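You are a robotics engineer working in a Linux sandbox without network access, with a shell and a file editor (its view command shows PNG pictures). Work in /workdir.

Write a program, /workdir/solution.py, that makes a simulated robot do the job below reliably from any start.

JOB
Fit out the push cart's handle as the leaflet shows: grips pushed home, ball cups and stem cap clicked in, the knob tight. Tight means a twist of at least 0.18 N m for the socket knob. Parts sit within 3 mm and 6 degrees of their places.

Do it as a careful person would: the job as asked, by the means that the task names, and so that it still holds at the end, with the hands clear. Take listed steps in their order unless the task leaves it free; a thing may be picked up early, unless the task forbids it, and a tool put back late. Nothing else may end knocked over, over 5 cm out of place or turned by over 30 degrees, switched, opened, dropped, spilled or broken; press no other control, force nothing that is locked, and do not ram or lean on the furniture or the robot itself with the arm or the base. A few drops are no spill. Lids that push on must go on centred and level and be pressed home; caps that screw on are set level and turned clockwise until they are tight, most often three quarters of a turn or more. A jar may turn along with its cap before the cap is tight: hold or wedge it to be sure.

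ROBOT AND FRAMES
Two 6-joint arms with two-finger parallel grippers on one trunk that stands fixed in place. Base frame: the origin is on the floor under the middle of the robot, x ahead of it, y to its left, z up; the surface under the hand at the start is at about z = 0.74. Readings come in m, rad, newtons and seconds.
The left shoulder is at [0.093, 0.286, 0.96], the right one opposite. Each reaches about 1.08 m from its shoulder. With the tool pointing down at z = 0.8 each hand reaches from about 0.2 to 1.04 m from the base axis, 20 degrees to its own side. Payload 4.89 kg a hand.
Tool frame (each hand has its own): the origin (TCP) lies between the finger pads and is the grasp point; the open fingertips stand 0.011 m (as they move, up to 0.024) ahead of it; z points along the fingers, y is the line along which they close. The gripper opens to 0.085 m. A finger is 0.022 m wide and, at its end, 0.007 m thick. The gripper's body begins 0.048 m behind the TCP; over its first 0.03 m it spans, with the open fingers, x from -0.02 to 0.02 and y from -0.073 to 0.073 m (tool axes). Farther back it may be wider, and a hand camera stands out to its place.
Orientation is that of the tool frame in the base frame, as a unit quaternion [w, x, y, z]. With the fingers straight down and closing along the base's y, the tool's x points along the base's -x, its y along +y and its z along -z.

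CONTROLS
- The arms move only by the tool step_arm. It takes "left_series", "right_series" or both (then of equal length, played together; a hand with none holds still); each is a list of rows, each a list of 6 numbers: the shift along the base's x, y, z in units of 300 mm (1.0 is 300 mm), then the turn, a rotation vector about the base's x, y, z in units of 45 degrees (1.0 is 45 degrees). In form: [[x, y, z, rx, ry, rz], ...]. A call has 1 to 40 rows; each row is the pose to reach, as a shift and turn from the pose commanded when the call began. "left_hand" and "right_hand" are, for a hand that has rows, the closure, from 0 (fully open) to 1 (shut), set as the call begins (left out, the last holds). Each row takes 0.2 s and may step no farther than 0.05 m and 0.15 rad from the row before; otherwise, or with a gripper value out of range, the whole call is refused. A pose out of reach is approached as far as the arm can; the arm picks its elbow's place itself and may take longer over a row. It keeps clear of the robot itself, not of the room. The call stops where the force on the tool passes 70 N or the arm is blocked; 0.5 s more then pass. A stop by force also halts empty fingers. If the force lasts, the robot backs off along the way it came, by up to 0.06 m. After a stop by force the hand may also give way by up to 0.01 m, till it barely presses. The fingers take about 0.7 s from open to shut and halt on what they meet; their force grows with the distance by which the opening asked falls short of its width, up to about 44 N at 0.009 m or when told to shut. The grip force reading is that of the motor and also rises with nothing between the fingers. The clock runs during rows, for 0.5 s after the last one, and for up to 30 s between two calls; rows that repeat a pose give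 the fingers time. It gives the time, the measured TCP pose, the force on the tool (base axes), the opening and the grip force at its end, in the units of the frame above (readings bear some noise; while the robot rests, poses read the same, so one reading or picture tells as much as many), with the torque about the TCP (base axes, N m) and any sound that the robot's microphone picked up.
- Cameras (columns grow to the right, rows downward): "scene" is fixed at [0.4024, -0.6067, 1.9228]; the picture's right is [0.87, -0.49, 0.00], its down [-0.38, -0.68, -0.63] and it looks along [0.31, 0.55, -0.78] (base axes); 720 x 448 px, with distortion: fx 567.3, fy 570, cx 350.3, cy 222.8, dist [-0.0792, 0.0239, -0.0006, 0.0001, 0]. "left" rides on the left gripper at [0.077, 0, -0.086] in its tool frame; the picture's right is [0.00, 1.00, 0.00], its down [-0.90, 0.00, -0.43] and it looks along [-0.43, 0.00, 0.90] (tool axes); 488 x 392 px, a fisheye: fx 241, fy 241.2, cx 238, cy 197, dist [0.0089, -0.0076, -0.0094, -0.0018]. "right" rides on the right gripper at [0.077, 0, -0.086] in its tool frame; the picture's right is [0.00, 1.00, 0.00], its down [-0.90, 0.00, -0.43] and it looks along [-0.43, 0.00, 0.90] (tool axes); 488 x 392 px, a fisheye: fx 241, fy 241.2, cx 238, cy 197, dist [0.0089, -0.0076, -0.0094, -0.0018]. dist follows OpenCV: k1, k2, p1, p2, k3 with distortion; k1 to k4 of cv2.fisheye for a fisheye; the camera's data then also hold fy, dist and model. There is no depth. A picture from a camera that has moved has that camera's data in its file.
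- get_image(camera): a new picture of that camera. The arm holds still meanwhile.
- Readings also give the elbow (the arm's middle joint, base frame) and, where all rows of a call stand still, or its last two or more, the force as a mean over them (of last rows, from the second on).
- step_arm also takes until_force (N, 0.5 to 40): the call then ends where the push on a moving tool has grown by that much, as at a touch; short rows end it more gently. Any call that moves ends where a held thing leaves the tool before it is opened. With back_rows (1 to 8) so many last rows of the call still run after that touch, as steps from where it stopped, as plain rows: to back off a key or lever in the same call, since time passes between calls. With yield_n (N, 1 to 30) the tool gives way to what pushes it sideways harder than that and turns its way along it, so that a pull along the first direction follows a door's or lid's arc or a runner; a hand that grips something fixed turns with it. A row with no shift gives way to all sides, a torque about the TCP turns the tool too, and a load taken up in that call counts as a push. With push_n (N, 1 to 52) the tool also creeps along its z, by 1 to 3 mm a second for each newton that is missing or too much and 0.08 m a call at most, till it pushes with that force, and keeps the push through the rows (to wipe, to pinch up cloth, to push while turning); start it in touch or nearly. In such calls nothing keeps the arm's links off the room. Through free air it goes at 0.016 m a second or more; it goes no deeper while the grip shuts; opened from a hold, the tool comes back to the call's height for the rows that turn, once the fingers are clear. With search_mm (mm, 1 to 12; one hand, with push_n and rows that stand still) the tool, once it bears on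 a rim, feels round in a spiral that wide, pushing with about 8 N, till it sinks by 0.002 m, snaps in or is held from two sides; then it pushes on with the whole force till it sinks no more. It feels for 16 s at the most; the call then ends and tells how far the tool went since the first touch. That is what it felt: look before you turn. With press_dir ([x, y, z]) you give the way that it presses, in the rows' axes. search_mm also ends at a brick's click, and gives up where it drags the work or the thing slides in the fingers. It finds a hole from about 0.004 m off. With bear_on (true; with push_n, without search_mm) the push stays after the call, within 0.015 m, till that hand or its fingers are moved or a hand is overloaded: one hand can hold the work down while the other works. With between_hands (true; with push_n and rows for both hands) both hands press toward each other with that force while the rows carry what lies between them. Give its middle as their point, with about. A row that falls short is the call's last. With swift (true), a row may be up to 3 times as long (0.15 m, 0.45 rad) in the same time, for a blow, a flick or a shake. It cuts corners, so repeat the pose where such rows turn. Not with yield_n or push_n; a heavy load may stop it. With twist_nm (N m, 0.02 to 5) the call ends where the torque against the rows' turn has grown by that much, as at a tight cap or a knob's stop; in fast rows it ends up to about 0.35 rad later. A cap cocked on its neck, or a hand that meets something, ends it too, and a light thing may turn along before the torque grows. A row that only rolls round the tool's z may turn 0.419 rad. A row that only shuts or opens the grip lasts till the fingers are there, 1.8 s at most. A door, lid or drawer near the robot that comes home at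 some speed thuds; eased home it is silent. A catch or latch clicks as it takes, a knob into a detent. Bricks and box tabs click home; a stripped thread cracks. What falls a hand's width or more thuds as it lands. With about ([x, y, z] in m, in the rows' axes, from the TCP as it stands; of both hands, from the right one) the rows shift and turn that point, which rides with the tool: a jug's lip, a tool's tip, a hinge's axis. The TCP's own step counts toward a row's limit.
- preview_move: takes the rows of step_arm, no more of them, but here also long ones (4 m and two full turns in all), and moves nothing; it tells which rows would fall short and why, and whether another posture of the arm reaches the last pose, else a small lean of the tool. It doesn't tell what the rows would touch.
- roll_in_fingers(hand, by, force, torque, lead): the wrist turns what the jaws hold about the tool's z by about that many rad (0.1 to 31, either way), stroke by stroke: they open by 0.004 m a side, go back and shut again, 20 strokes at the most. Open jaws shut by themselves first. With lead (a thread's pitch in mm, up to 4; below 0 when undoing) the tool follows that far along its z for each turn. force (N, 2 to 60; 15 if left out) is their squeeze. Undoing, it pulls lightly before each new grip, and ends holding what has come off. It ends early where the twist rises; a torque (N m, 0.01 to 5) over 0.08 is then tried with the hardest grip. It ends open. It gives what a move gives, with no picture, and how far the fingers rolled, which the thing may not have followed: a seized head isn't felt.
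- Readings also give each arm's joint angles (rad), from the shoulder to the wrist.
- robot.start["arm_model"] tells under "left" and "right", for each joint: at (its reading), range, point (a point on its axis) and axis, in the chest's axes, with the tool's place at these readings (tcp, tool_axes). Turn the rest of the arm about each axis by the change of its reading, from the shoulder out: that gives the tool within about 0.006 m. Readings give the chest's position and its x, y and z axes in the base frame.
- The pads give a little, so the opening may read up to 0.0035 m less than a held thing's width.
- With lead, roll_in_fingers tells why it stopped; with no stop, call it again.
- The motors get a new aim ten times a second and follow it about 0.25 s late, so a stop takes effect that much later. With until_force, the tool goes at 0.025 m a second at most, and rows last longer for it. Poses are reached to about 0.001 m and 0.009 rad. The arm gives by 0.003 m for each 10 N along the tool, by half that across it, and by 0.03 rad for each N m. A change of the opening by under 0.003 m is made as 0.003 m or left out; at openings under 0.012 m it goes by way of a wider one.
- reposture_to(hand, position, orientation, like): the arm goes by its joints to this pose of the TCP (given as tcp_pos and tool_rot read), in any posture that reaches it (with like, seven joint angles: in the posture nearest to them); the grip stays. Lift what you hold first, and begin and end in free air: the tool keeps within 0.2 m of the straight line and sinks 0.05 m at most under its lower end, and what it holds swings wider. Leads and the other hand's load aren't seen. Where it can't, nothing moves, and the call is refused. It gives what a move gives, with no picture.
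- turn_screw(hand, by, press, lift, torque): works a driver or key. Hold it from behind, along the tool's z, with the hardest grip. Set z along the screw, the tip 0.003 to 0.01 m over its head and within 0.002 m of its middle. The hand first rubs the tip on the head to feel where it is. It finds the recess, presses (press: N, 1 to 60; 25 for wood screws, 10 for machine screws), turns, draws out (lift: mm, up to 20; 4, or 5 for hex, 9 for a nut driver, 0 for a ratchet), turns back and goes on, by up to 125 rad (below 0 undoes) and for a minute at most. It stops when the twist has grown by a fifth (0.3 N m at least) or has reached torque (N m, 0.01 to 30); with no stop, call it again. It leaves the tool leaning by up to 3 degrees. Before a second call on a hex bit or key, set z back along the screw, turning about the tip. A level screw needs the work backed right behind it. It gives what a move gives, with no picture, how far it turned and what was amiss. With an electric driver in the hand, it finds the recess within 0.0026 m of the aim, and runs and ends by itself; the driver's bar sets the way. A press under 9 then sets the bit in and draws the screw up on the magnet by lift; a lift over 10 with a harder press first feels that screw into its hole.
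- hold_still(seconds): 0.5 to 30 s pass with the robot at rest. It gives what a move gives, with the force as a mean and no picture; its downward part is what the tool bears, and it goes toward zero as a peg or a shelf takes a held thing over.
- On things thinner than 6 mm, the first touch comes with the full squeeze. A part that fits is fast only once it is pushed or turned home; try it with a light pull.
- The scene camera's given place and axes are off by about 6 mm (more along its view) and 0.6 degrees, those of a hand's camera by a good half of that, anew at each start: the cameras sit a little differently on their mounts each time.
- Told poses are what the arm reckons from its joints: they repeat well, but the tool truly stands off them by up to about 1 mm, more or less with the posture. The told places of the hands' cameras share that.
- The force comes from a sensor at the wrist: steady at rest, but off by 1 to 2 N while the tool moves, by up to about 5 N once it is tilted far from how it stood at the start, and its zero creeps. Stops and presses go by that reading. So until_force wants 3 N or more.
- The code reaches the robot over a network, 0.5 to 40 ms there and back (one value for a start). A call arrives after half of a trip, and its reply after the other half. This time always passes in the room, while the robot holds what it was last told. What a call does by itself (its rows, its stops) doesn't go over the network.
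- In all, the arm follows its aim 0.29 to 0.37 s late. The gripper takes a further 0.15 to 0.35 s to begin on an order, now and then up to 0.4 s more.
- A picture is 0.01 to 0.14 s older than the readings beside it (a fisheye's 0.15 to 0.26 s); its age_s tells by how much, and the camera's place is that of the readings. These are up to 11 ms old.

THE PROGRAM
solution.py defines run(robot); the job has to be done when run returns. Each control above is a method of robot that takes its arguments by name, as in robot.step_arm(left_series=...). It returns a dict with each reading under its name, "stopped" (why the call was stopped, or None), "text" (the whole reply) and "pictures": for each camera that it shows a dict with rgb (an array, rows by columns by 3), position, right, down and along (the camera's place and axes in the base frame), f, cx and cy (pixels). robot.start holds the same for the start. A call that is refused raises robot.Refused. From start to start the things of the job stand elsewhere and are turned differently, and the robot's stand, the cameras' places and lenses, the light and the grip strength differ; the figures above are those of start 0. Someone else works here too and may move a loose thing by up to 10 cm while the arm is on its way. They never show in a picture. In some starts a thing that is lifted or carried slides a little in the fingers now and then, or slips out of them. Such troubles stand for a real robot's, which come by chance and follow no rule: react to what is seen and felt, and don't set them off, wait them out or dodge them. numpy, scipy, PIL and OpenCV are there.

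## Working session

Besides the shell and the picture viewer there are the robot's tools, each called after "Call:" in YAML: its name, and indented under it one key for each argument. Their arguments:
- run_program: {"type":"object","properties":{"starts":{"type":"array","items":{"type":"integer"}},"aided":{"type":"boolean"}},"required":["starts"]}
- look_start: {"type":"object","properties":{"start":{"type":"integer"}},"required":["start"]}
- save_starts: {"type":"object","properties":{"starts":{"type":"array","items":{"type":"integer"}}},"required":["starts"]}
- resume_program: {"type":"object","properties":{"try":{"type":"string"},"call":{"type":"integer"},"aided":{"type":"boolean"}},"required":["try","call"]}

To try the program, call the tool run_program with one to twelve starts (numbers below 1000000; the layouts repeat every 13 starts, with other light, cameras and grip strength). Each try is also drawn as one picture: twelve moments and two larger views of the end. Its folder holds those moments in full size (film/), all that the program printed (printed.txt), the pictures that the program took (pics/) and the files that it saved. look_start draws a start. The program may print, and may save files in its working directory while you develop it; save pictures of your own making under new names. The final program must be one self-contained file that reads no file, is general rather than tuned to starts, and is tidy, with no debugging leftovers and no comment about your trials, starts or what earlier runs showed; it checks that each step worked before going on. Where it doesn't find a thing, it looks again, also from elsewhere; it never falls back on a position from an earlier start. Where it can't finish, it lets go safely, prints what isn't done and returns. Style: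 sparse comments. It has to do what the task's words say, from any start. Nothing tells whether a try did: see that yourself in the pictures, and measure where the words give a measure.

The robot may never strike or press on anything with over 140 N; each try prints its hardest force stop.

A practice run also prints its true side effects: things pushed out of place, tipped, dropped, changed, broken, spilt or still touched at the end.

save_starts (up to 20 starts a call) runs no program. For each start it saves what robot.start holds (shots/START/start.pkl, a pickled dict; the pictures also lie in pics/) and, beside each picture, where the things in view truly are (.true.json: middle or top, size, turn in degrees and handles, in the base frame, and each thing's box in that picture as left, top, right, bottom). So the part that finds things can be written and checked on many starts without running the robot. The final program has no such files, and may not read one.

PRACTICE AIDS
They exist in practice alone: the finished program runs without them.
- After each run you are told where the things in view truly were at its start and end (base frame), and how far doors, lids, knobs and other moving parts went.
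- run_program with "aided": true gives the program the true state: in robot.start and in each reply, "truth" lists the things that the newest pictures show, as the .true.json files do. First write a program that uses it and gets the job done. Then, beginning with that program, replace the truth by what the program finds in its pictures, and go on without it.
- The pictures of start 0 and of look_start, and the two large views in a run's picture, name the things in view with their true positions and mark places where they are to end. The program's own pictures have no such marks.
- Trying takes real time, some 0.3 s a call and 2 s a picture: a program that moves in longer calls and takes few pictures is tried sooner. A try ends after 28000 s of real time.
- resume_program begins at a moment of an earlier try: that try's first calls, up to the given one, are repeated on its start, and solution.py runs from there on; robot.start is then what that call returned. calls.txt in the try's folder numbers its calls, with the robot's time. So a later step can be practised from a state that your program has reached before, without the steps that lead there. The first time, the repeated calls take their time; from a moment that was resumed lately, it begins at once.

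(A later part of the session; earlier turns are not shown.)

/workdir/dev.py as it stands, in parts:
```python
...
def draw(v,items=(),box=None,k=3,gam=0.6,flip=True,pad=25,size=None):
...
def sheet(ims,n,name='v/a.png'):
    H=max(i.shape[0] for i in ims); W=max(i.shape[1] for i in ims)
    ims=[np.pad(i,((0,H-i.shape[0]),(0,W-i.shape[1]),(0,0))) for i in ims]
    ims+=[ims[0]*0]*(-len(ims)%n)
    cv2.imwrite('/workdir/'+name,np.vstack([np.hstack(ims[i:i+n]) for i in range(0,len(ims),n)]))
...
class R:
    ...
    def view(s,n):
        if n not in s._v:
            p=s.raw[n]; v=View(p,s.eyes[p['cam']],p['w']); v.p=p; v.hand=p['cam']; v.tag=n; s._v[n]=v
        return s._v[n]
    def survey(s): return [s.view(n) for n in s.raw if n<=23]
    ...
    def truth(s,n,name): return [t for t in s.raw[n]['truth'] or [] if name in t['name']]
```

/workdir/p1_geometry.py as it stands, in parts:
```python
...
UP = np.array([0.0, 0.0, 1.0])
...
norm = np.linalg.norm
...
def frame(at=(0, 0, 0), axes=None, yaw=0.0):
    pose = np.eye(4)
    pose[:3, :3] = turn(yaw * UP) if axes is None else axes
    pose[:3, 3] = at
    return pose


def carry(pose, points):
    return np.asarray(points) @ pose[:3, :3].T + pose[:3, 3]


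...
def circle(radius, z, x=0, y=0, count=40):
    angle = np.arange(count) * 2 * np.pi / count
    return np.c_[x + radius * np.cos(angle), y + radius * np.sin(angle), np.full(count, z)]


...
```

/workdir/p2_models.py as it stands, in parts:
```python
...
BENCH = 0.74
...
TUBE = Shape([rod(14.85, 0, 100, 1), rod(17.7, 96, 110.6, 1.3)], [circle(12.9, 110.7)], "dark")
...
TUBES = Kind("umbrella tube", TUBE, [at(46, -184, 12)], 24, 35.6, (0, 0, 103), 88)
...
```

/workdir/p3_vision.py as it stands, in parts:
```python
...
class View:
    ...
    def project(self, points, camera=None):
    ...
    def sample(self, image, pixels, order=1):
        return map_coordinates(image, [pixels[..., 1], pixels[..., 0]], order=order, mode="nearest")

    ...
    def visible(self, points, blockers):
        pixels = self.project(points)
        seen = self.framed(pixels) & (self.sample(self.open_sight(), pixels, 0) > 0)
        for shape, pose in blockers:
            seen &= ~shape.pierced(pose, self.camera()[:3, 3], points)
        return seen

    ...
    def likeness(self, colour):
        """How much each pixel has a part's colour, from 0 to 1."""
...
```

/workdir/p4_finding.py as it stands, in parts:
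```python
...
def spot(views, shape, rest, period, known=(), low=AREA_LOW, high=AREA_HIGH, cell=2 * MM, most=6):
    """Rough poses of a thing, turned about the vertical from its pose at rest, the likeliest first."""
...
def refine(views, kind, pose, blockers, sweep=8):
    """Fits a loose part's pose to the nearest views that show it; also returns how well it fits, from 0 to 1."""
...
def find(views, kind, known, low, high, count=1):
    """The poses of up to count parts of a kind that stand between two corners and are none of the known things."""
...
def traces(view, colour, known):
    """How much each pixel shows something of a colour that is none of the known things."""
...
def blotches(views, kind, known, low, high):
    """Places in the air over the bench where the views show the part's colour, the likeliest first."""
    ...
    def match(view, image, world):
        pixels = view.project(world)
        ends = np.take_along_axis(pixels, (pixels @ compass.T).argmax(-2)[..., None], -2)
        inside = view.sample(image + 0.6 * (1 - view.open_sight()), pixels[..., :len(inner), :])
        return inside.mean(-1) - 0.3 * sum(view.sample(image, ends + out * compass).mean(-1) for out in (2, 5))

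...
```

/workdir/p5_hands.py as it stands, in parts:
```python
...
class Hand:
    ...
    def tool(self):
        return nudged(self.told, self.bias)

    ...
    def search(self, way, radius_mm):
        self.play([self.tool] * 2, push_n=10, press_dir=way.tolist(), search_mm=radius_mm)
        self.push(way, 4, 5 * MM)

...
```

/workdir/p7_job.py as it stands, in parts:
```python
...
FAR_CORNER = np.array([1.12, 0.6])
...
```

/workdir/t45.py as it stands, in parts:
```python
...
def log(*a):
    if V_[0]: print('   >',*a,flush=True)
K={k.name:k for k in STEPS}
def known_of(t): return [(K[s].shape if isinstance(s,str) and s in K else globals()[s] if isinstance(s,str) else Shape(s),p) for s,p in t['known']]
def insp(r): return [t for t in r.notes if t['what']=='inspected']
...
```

View /workdir/v/a.png

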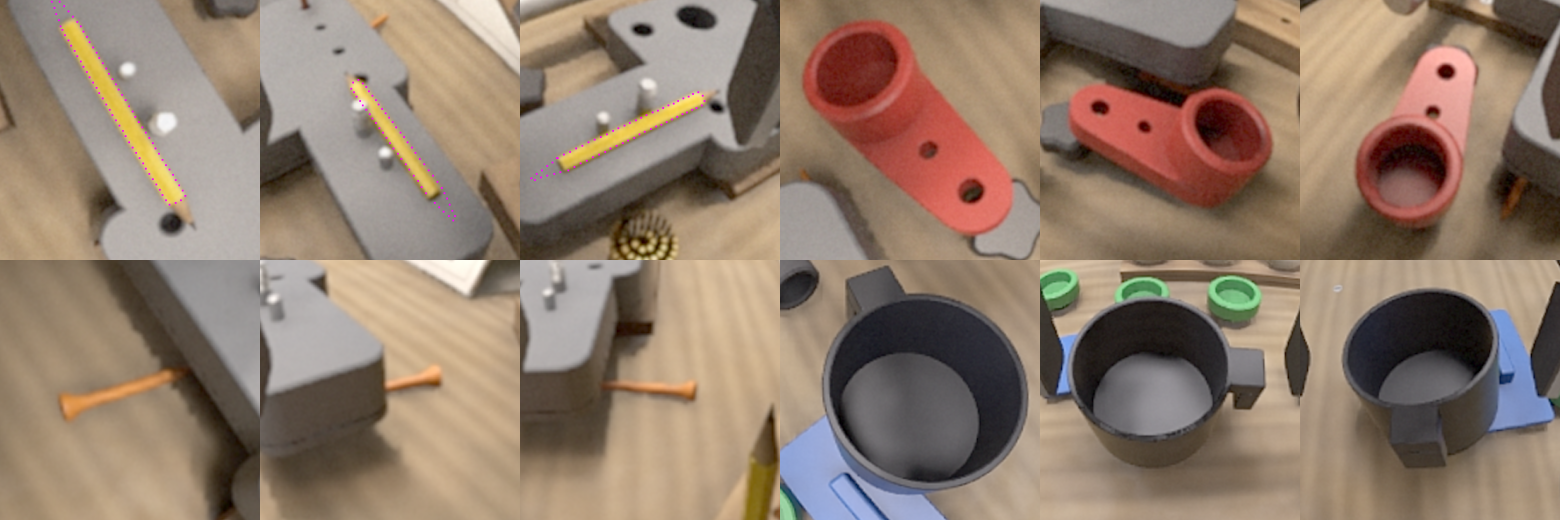

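```bash
cd /workdir; python3 t45.py -v 015_3:315 015_5:47,323 | cut -c1-120; python3 - <<'E'
exec(open('dev.py').read())
for run in ('014_1','014_3','014_6','015_3','015_5','015_7'):
    r=R(run); print(run,[(t['n'],t['kind'][-4:]) for t in r.notes if t['what']=='inspected'].__len__(), list(r.raw[max(r.raw)]['truth'][0].keys()) if r.raw[max(r.raw)]['truth'] else None)
r=R('015_3'); print(r.raw[315]['truth'][:2]); print([n for n in r.raw if n>225])
E
```

```text
   >   rough [ 0.7999 -0.1247  0.7678] 84 0.92
   >   rough [ 0.7948 -0.1243  0.7696] 109 0.9
   >   rough [ 0.8001 -0.1228  0.771 ] 115 0.88
   >   anyhow [ 0.7988 -0.1235  0.7575] 0 0.37 0.97 532 -17
   >   anyhow [ 0.7891 -0.1197  0.77  ] 84 0.31 1.0 457 -41
   >   anyhow [ 0.798  -0.1161  0.7681] 106 0.46 1.0 388 25
   >   anyhow [ 0.7941 -0.1167  0.7682] 112 0.36 0.98 458 -17
   >   anyhow [ 0.799 -0.115  0.773] 68 0.33 0.95 532 -37
   >   anyhow [ 0.7982 -0.116   0.7768] 29 0.42 0.99 658 11
   >   anyhow [ 0.8018 -0.1153  0.7694] 90 0.38 1.0 426 -10
015_3 315 umbrella socket None ([0.797, -0.117, 0.771], 18)
   >   rough [ 0.9034 -0.0675  0.7438] 86 0.49
   >   rough [ 0.9128 -0.0848  0.7543] 116 0.45
   >   rough [ 0.9081 -0.0903  0.7574] 59 0.41
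   >   anyhow [ 0.898  -0.0653  0.7445] 87 0.86 0.27 125 33
   >   anyhow [ 0.9088 -0.0898  0.7561] 118 0.3 0.23 108 -6
   >   anyhow [ 0.9115 -0.0868  0.7541] 56 0.35 0.71 113 -6
   >   anyhow [ 0.9056 -0.0671  0.7451] 94 0.66 0.31 134 21
   >   anyhow [ 0.9237 -0.0672  0.7667] 170 0.31 0.0 112 -3
   >   anyhow [ 0.9064 -0.0638  0.764 ] 138 0.51 0.01 152 5
015_5 47 golf tee None ([0.899, -0.066, 0.743], 86)
   >   rough [0.7584 0.4066 0.7787] 99 0.86
   >   rough [0.7528 0.406  0.7841] 95 0.86
   >   rough [0.7541 0.3999 0.7861] 103 0.85
   >   anyhow [0.753  0.4129 0.779 ] 97 0.31 0.97 492 -45
   >   anyhow [0.7611 0.4061 0.7874] 97 0.4 0.99 605 -2
   >   anyhow [0.7579 0.4066 0.7894] 102 0.35 0.96 591 -29
   >   anyhow [0.756  0.4002 0.7886] 140 0.34 0.96 578 -36
   >   anyhow [0.7512 0.4026 0.7806] 84 0.33 0.95 608 -45
   >   anyhow [0.7597 0.4072 0.778 ] 107 0.37 0.99 568 -17
015_5 323 drink holder None ([0.755, 0.399, 0.774], 11)
014_1 6 ['name', 'centre', 'size', 'yaw', 'tilt', 'foot_top_z']
014_3 26 ['name', 'centre', 'size', 'yaw', 'tilt', 'foot_top_z']
014_6 3 ['name', 'centre', 'size', 'yaw', 'tilt', 'foot_top_z']
015_3 20 ['name', 'centre', 'size', 'yaw', 'tilt', 'foot_top_z']
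015_5 17 ['name', 'centre', 'size', 'yaw', 'tilt', 'foot_top_z']
015_7 4 ['name', 'centre', 'size', 'yaw', 'tilt', 'foot_top_z']
[{'name': 'foam grip', 'centre': [0.669, 0.115, 0.756], 'size': [0.1, 0.033, 0.033], 'yaw': -87.0, 'tilt': 0, 'foot_top_z': [0.74, 0.773]}, {'name': 'foam grip', 'centre': [0.646, -0.015, 0.756], 'size': [0.1, 0.033, 0.033], 'yaw': -102.0, 'tilt': 0, 'foot_top_z': [0.74, 0.773]}]
[230, 237, 239, 242, 245, 247, 249, 251, 253, 256, 265, 267, 269, 272, 275, 277, 280, 286, 291, 294, 303, 305, 307, 310, 313, 315, 318, 321, 323, 325, 327, 333, 336, 339, 341, 343, 346, 348, 350, 353, 356, 358, 362, 364, 366, 368, 370, 372, 375, 384, 386, 388, 391, 394, 396, 399, 401, 403, 406, 409, 411, 415, 417, 419, 421, 424, 426, 428, 430, 432, 434, 436, 439, 441, 443]
```

```bash
cd /workdir; cat > t46.py <<'E'
# replay of searches: t46.py [-p] run[:n,...]   (n = first inspection after the search views)
exec(open('t45.py').read().split("if __name__")[0])
import re
def searches(r):
    """yield (note, views) for each batch of search views that precedes an inspection"""
    L=open(r.dir+'/log.txt').read().split('\n'); looks=[]; I={t['n']:t for t in insp(r)}; last=None; out=[]; carry_=[]
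    for l in L:
        m=re.match(r'(\d+) look',l)
        if m: looks.append(int(m[1])); last=int(m[1])
        elif re.search(r'DROPPED|STATE|=====|refound|TROUBLE|> (held|grasp miss|seated)',l): looks=[]; carry_=[]
        elif '> inspected' in l and last in I:
            t=I[last]; own=[n for n in looks if n not in t['views']]; looks=[]
            if len(own)>=2: carry_=carry_+own; out.append((t,list(carry_)))
    return out
def truth_of(r,t,ns):
    for n in ns[::-1]+t['views']:
        c=r.truth(n,t['kind'].split()[-1])
        known=[carry(p,K[s].shape.middle) for s,p in t['known'] if isinstance(s,str) and s==t['kind']]
        c=[x for x in c if all(norm(x['centre']-q)>.012 for q in known)]
        if c: return c[0]
if __name__=='__main__':
  ims=[]
  for a in sys.argv[1:]:
    if a[0]=='-': continue
    run,_,sel=a.partition(':'); r=R(run)
    for t,ns in searches(r):
        if sel and str(t['n']) not in sel.split(','): continue
        k=K[t['kind']]; V=[r.view(n) for n in ns]; known=known_of(t); tr=truth_of(r,t,ns); corner=r.states[0]['corner']
        if len(ns)<=4:
            c=np.mean([v.tool[:2,3] for v in V],0); low,high=np.maximum(c-.18,corner),np.minimum(c+.18,FAR_CORNER)
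        else: low,high=corner,FAR_CORNER
        t0=time.time(); Ls=leads(V,k,known,low,high,corner) if 'leads' in globals() else [carry(p,k.shape.middle) for p in find(V,k,known,low,high)]+blotches(V,k,known,low,high)[:3]
        d=[round(norm(l-tr['centre'])*1e3) for l in Ls] if tr else [l.round(3).tolist() for l in Ls]
        print(run,t['n'],k.name,len(ns),tr and (tr['centre'],tr['tilt']),d,'MISS' if tr and not any(x<35 for x in d) else '',round(time.time()-t0,1),flush=True)
        if '-p' in sys.argv:
            for v in V[:3] if len(V)<5 else V[-8:]:
                im=draw(v,k=1,flip=False); T=traces(v,k.shape.colour,known)
                im[...,2]=np.clip(im[...,2]+T*150,0,255)
                for l in Ls: cv2.circle(im,tuple(v.project(l).astype(int).tolist()),5,(0,255,0),1)
                if tr: cv2.circle(im,tuple(v.project(np.array(tr['centre'])).astype(int).tolist()),7,(255,255,0),1)
                ims.append(im[::-1,::-1])
  if ims: sheet(ims,3 if len(ims)<8 or len(ims)==9 else 4)
E
python3 t46.py 014_1 014_3 014_6 015_3 015_5 015_7 | cut -c1-150; nproc
```

```text
014_1 40 foam grip 4 ([0.628, 0.154, 0.757], 90) [2, 12, 77, 236]  0.7
014_1 62 foam grip 3 ([0.679, 0.325, 0.756], 60) [2, 113, 127, 146]  0.9
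014_1 119 foam grip 3 ([0.757, -0.14, 0.756], 0) [1, 178, 189, 28]  0.8
014_1 160 stem cap 3 ([0.658, 0.247, 0.747], 0) [1, 5]  0.3
014_1 198 ball cup 3 ([0.849, 0.48, 0.751], 180) [1, 5]  0.4
014_1 224 ball cup 3 ([0.81, 0.532, 0.76], 90) [1]  0.4
014_3 60 foam grip 3 ([0.644, 0.164, 0.756], 60) [1, 22, 142, 96]  0.5
014_3 104 foam grip 3 ([0.672, -0.073, 0.756], 0) [1, 4, 158, 130]  0.5
014_3 144 stem cap 3 ([0.68, 0.058, 0.747], 180) [0, 8, 276]  0.3
014_3 173 stem cap 3 ([0.684, 0.062, 0.754], 90) [5]  0.3
014_3 199 stem cap 3 ([0.686, 0.118, 0.754], 90) [7, 4, 206]  0.3
014_3 250 ball cup 3 ([0.884, 0.261, 0.751], 0) [0, 7]  0.4
014_3 286 ball cup 3 None [[0.815, 0.166, 0.806]]  0.3
014_3 324 ball cup 3 None [[0.83, 0.192, 0.8]]  0.3
014_3 362 golf ball 3 ([0.931, 0.409, 0.761], 29) [9, 3, 221, 147]  0.4
014_3 398 golf ball 3 ([0.945, 0.32, 0.761], 31) [9, 4, 182, 203]  0.4
014_3 428 golf ball 3 ([0.959, 0.256, 0.761], 65) [9, 154, 3, 113]  0.4
014_3 451 golf ball 11 ([0.959, 0.256, 0.761], 65) [9, 285, 159, 195]  3.3
014_3 462 golf ball 14 ([0.959, 0.256, 0.761], 65) [10, 285, 159, 195]  3.6
014_3 487 golf ball 22 ([0.959, 0.256, 0.761], 65) [11, 287, 159, 497]  5.7
014_3 514 lid 3 ([0.843, 0.277, 0.752], 0) [1, 30, 29, 30]  0.6
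014_3 548 golf tee 3 ([0.921, -0.136, 0.771], 13) [4, 26, 60]  0.4
014_3 587 golf tee 3 ([0.921, -0.136, 0.771], 13) [4, 26, 68, 90]  0.4
014_6 46 foam grip 3 ([0.674, 0.241, 0.756], 30) [1, 5, 161, 167]  0.5
014_6 87 foam grip 3 ([0.715, -0.071, 0.774], 22) [26, 20, 129, 150]  1.0
014_6 143 stem cap 3 ([0.776, 0.161, 0.801], 87) [5, 278]  0.3
015_3 46 golf tee 3 ([0.844, -0.102, 0.743], 86) [15]  0.3
015_3 69 golf tee 3 ([0.86, -0.163, 0.743], 86) [20]  0.4
015_3 100 golf tee 3 ([0.818, -0.243, 0.743], 86) [34, 22, 156, 124]  0.4
015_3 142 golf tee 3 ([0.919, 0.085, 0.749], 72) [17, 101]  0.4
015_3 166 pencil 3 ([0.864, -0.044, 0.793], 90) [29, 121, 250]  0.4
015_3 194 pencil 3 ([0.948, -0.002, 0.743], 90) [27, 133, 131]  0.6
015_3 220 pencil 3 ([0.82, -0.253, 0.743], 90) [10, 210, 80]  0.5
015_3 253 brush 4 ([0.919, -0.089, 0.793], 6) [110, 3, 105]  0.6
015_3 277 drink holder 3 ([0.853, 0.267, 0.768], 0) [2, 18, 27, 24]  1.5
015_3 315 umbrella socket 3 ([0.797, -0.117, 0.771], 18) [14, 19, 192]  1.1
015_3 350 knob 4 None [[0.628, -0.176, 0.836], [0.628, -0.134, 0.839], [0.964, -0.2, 0.818]]  0.6
015_3 396 umbrella tube 3 ([0.73, -0.219, 0.795], 0) [198, 136, 116] MISS 0.5
015_3 436 umbrella tube 11 ([0.73, -0.219, 0.795], 0) [176, 384, 282] MISS 3.7
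015_5 47 golf tee 3 ([0.899, -0.066, 0.743], 86) [22]  0.4
015_5 95 golf tee 3 ([0.899, -0.066, 0.743], 86) [182, 248] MISS 0.3
015_5 124 golf tee 3 ([0.899, -0.066, 0.743], 86) [273] MISS 0.5
015_5 179 golf tee 3 ([0.899, -0.066, 0.743], 86) [175, 22]  0.6
015_5 205 golf tee 3 ([0.899, -0.066, 0.743], 86) [246, 21, 147]  0.5
015_5 237 golf tee 3 ([0.899, -0.066, 0.743], 86) [24]  0.4
015_5 252 pencil 4 ([0.935, -0.204, 0.789], 7) [7, 173]  0.5
015_5 273 pencil 3 ([0.916, -0.052, 0.743], 90) [18, 260, 140]  0.6
015_5 295 brush 3 ([0.842, 0.008, 0.838], 0) [29, 89, 115]  0.4
015_5 323 drink holder 3 ([0.755, 0.399, 0.774], 11) [8, 19, 24, 22]  2.1
015_5 370 umbrella socket 3 ([0.851, -0.19, 0.758], 0) [1, 20]  1.1
015_5 406 knob 3 None [[0.621, -0.079, 0.809], [0.621, -0.037, 0.788], [0.621, -0.157, 0.818]]  0.4
015_5 429 umbrella tube 3 ([0.823, -0.2, 0.795], 0) [44, 169, 149] MISS 0.6
015_7 48 golf tee 3 ([0.923, 0.053, 0.743], 86) [20]  0.4
015_7 72 golf tee 3 ([0.893, -0.079, 0.743], 86) [90] MISS 0.4
015_7 119 golf tee 3 ([0.893, -0.079, 0.743], 86) [72] MISS 0.5
2
```

```bash
cd /workdir; python3 t46.py -p 015_3:396 015_5:406 015_7:72 | cut -c1-150
```

```text
015_3 396 umbrella tube 3 ([0.73, -0.219, 0.795], 0) [198, 136, 116] MISS 0.6
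015_5 406 knob 3 None [[0.621, -0.079, 0.809], [0.621, -0.037, 0.788], [0.621, -0.157, 0.818]]  0.4
015_7 72 golf tee 3 ([0.893, -0.079, 0.743], 86) [90] MISS 0.3
```

View /workdir/v/a.png

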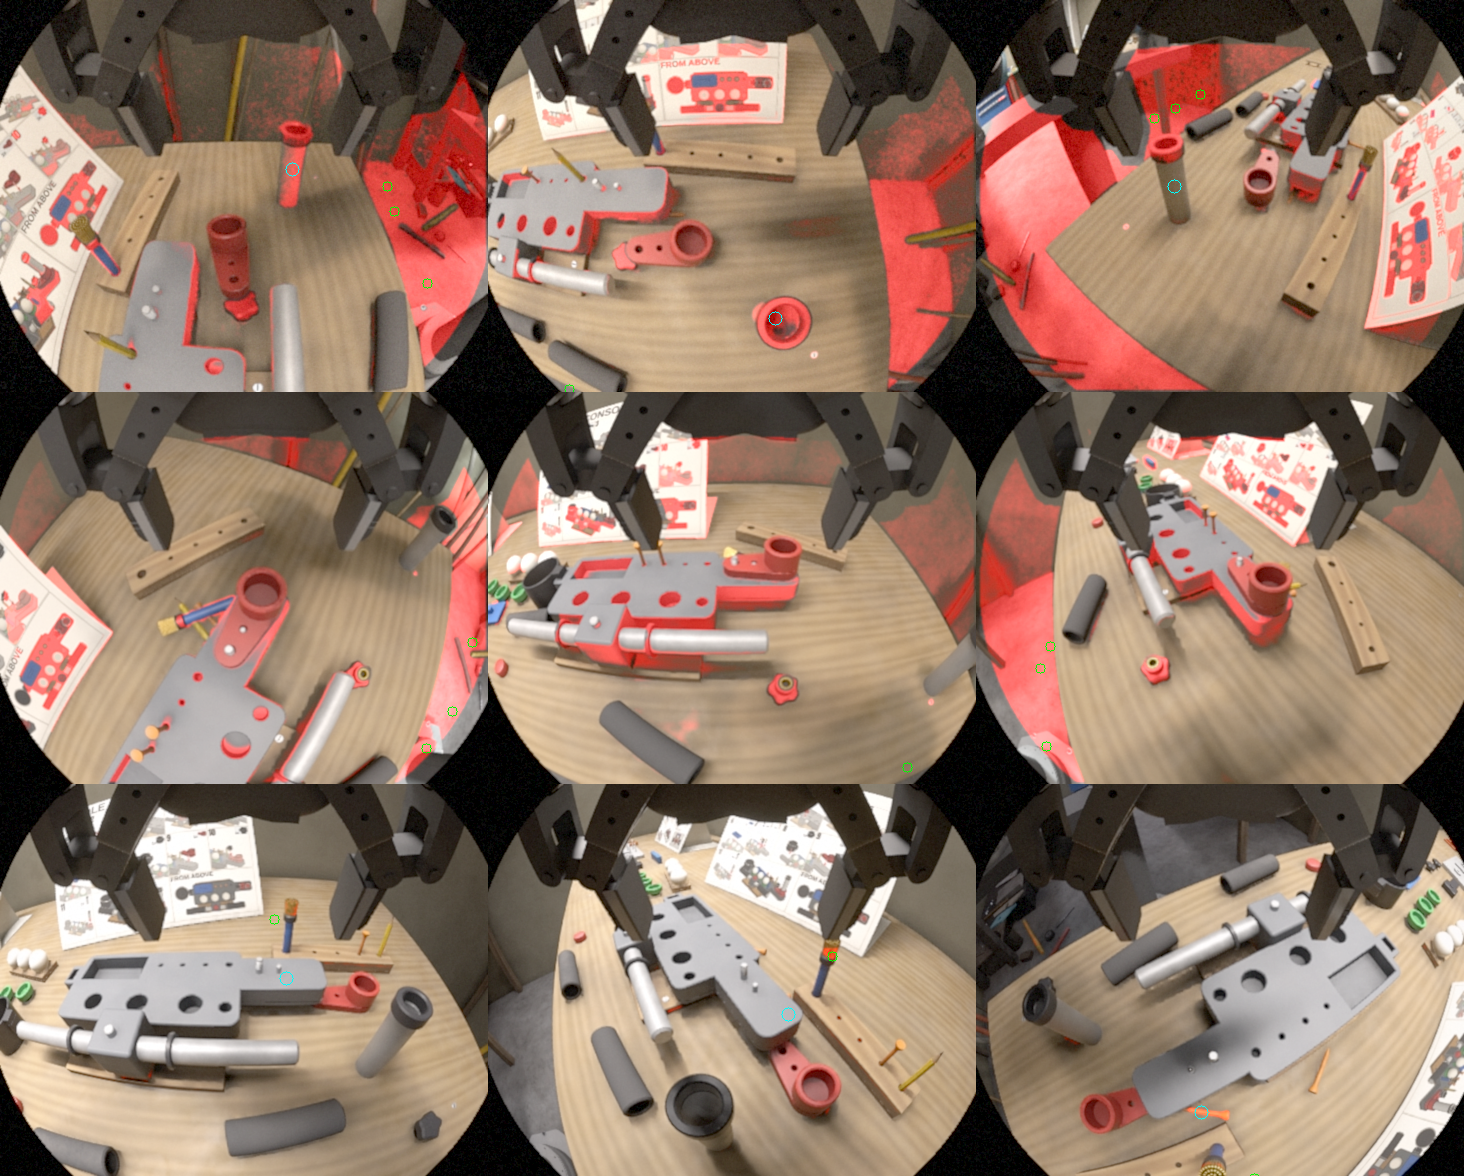

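```bash
cd /workdir; cat > t47.py <<'E'
exec(open('dev.py').read())
def stat(v,pose):
    pts=carry(pose,TUBE.core); seen=v.visible(pts,[]); px=v.project(pts)[seen]
    if seen.sum()<40: return None
    red,blue=np.moveaxis(v.tint-v.eye.cast,-1,0); wood=v.likeness('wood')>.5
    d=v.sample(red-blue,px); l=v.sample(v.light,px)-np.median(v.light[wood])
    w=(red-blue)[wood]
    return f"{np.median(d):.2f}/{np.median(l):.1f}/{np.median(v.sample(v.likeness('dark'),px)):.1f}(w{np.percentile(w,5):.2f},{np.median(w):.2f})"
r=R('015_3'); print([stat(r.view(n),frame([.73,-.219,.74])) for n in (384,386,388,391,394,415,417,419,421,424,426,428,430,432,434)])
for run in ('012_4','012_6','012_8','012_9','012_10','012_11','012_12','012_13','012_14','012_15','012_18','012_20','015_3','015_5','015_7','014_1'):
    r=R(run); p=[p for k,p,_ in r.states[0]['parts'] if 'tube' in k][0]
    print(run,[s for s in (stat(v,p) for v in r.survey()) if s][:6])
E
python3 t47.py
```

```text
['0.21/-0.3/0.7(w0.28,0.45)', '0.16/-1.3/1.0(w0.29,0.46)', '0.59/-0.7/0.0(w0.33,0.47)', '0.17/-0.3/0.9(w0.31,0.48)', '0.29/-0.6/0.5(w0.31,0.49)', None, None, '0.18/-0.4/0.8(w0.31,0.45)', None, '0.12/-0.5/1.0(w0.29,0.45)', None, '0.38/-0.9/0.2(w0.29,0.46)', None, None, None]
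012_4 ['0.20/-0.5/0.7(w0.29,0.44)', '0.28/-0.8/0.6(w0.30,0.45)', '0.40/-0.9/0.0(w0.30,0.46)', '0.22/-0.8/0.6(w0.30,0.46)']
012_6 ['0.05/-0.9/1.0(w0.31,0.44)', '0.29/-0.6/0.4(w0.32,0.46)', '0.21/-0.7/0.7(w0.31,0.46)', '0.26/-0.6/0.5(w0.32,0.47)']
012_8 ['0.21/-0.4/0.7(w0.31,0.44)', '0.18/-0.7/1.0(w0.32,0.46)', '0.26/-0.7/0.7(w0.32,0.46)']
012_9 ['0.21/-0.5/0.7(w0.31,0.44)', '0.22/-0.8/0.9(w0.32,0.45)']
012_10 ['0.16/-1.2/1.0(w0.30,0.45)', '0.24/-0.3/0.5(w0.32,0.51)', '0.23/-0.4/0.6(w0.30,0.51)', '0.38/-0.5/0.0(w0.31,0.46)', '0.21/-0.7/0.8(w0.31,0.46)', '0.25/-0.6/0.5(w0.32,0.47)']
012_11 ['0.28/-1.4/1.0(w0.29,0.43)', '0.42/-0.6/0.2(w0.30,0.46)', '0.23/-0.6/0.6(w0.30,0.46)', '0.19/-0.4/0.8(w0.31,0.47)']
012_12 ['0.17/-0.4/0.9(w0.29,0.45)', '0.18/-1.2/0.9(w0.28,0.45)', '0.15/-0.8/1.0(w0.30,0.46)']
012_13 ['0.18/-0.4/0.8(w0.29,0.44)', '0.24/-0.9/0.8(w0.29,0.45)']
012_14 ['0.09/-0.7/1.0(w0.30,0.44)', '0.18/-0.3/0.8(w0.32,0.48)', '0.17/-0.4/0.9(w0.32,0.48)', '0.34/-0.4/0.1(w0.31,0.45)', '0.17/-0.7/0.9(w0.31,0.45)', '0.19/-0.5/0.8(w0.32,0.46)']
012_15 ['0.07/-0.7/1.0(w0.29,0.45)', '0.22/-0.7/0.6(w0.29,0.45)', '0.26/-0.9/0.4(w0.30,0.45)', '0.22/-0.7/0.7(w0.30,0.46)']
012_18 ['0.22/-0.4/0.6(w0.30,0.44)', '0.10/-0.8/1.0(w0.30,0.45)', '0.22/-0.9/1.0(w0.33,0.45)']
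012_20 ['0.19/-1.4/1.0(w0.31,0.45)', '0.17/-0.3/0.9(w0.31,0.48)', '0.18/-0.4/0.8(w0.31,0.48)', '0.28/-0.5/0.4(w0.30,0.45)', '0.17/-0.8/1.0(w0.32,0.45)', '0.17/-0.6/0.9(w0.32,0.45)']
015_3 ['0.20/-0.3/0.7(w0.28,0.45)', '0.04/-1.2/1.0(w0.29,0.46)', '0.15/-0.6/1.0(w0.31,0.47)']
015_5 ['0.20/-0.4/0.7(w0.28,0.45)', '0.11/-0.7/1.0(w0.28,0.44)', '0.20/-0.7/0.9(w0.31,0.45)']
015_7 ['0.15/-1.3/1.0(w0.30,0.44)', '0.19/-0.3/0.8(w0.31,0.47)', '0.19/-0.4/0.8(w0.32,0.49)', '0.43/-0.6/0.0(w0.30,0.45)', '0.23/-0.8/0.7(w0.30,0.45)', '0.26/-0.5/0.4(w0.30,0.46)']
014_1 ['0.11/-0.9/1.0(w0.31,0.44)', '0.20/-0.3/0.7(w0.31,0.49)', '0.20/-0.4/0.7(w0.33,0.49)', '0.37/-0.4/0.0(w0.31,0.46)', '0.16/-0.7/1.0(w0.32,0.45)', '0.16/-0.5/1.0(w0.33,0.46)']
```

```bash
cd /workdir; cat > t48.py <<'E'
exec(open('t46.py').read().split("if __name__=='__main__':\n  ims")[0])
r=R('015_3')
for t,ns in searches(r):
    if t['n'] in (396,436):
        V=[r.view(n) for n in ns]; known=known_of(t); k=TUBES; corner=r.states[0]['corner']
        ro=spot(V,k.shape,frame(BENCH*UP),0,known,corner,FAR_CORNER,most=6)
        for p,s in ro: q,u=refine(V,k,p,known); print(t['n'],p[:2,3],round(s,2),q[:2,3],round(u,2))
        print(refine(V,k,frame([.73,-.219,.74]),known))
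        print([(s if isinstance(s,str) else 'fix',p[:3,3].round(3).tolist()) for s,p in t['known'] if not isinstance(s,str) or s in('knob','umbrella socket')])
E
python3 t48.py
```

```text
396 [ 0.648 -0.252] 0.34 [ 0.6408 -0.2545] 0.3
396 [ 0.73  -0.216] 0.31 [ 0.73   -0.2176] 0.47
396 [ 0.786 -0.046] 0.26 [ 0.7906 -0.0399] 0.13
(array([[ 1.    ,  0.    ,  0.    ,  0.73  ],
       [ 0.    ,  1.    ,  0.    , -0.2176],
       [ 0.    ,  0.    ,  1.    ,  0.7401],
       [ 0.    ,  0.    ,  0.    ,  1.    ]]), np.float64(0.47476848457714566))
[('fix', [0.0, 0.0, 0.74]), ('fix', [0.0, 0.0, 0.74]), ('fix', [0.99, 0.457, 0.74]), ('fix', [0.921, -0.09, 0.74]), ('umbrella socket', [1.04, -0.026, 0.76]), ('knob', [0.762, 0.052, 0.801])]
436 [ 0.732 -0.216] 0.34 [ 0.73   -0.2175] 0.38
436 [0.732 0.596] 0.28 [0.7333 0.5957] 0.11
436 [ 0.636 -0.038] 0.27 [ 0.6417 -0.0334] 0.31
436 [0.832 0.598] 0.24 [0.8319 0.5991] 0.14
436 [0.64  0.006] 0.22 [0.6436 0.0026] 0.26
(array([[ 1.    ,  0.    ,  0.    ,  0.73  ],
       [ 0.    ,  1.    ,  0.    , -0.2175],
       [ 0.    ,  0.    ,  1.    ,  0.7401],
       [ 0.    ,  0.    ,  0.    ,  1.    ]]), np.float64(0.3802666614456887))
[('fix', [0.0, 0.0, 0.74]), ('fix', [0.0, 0.0, 0.74]), ('fix', [0.99, 0.457, 0.74]), ('fix', [0.921, -0.09, 0.74]), ('umbrella socket', [1.04, -0.026, 0.76]), ('knob', [0.762, 0.052, 0.801])]
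```

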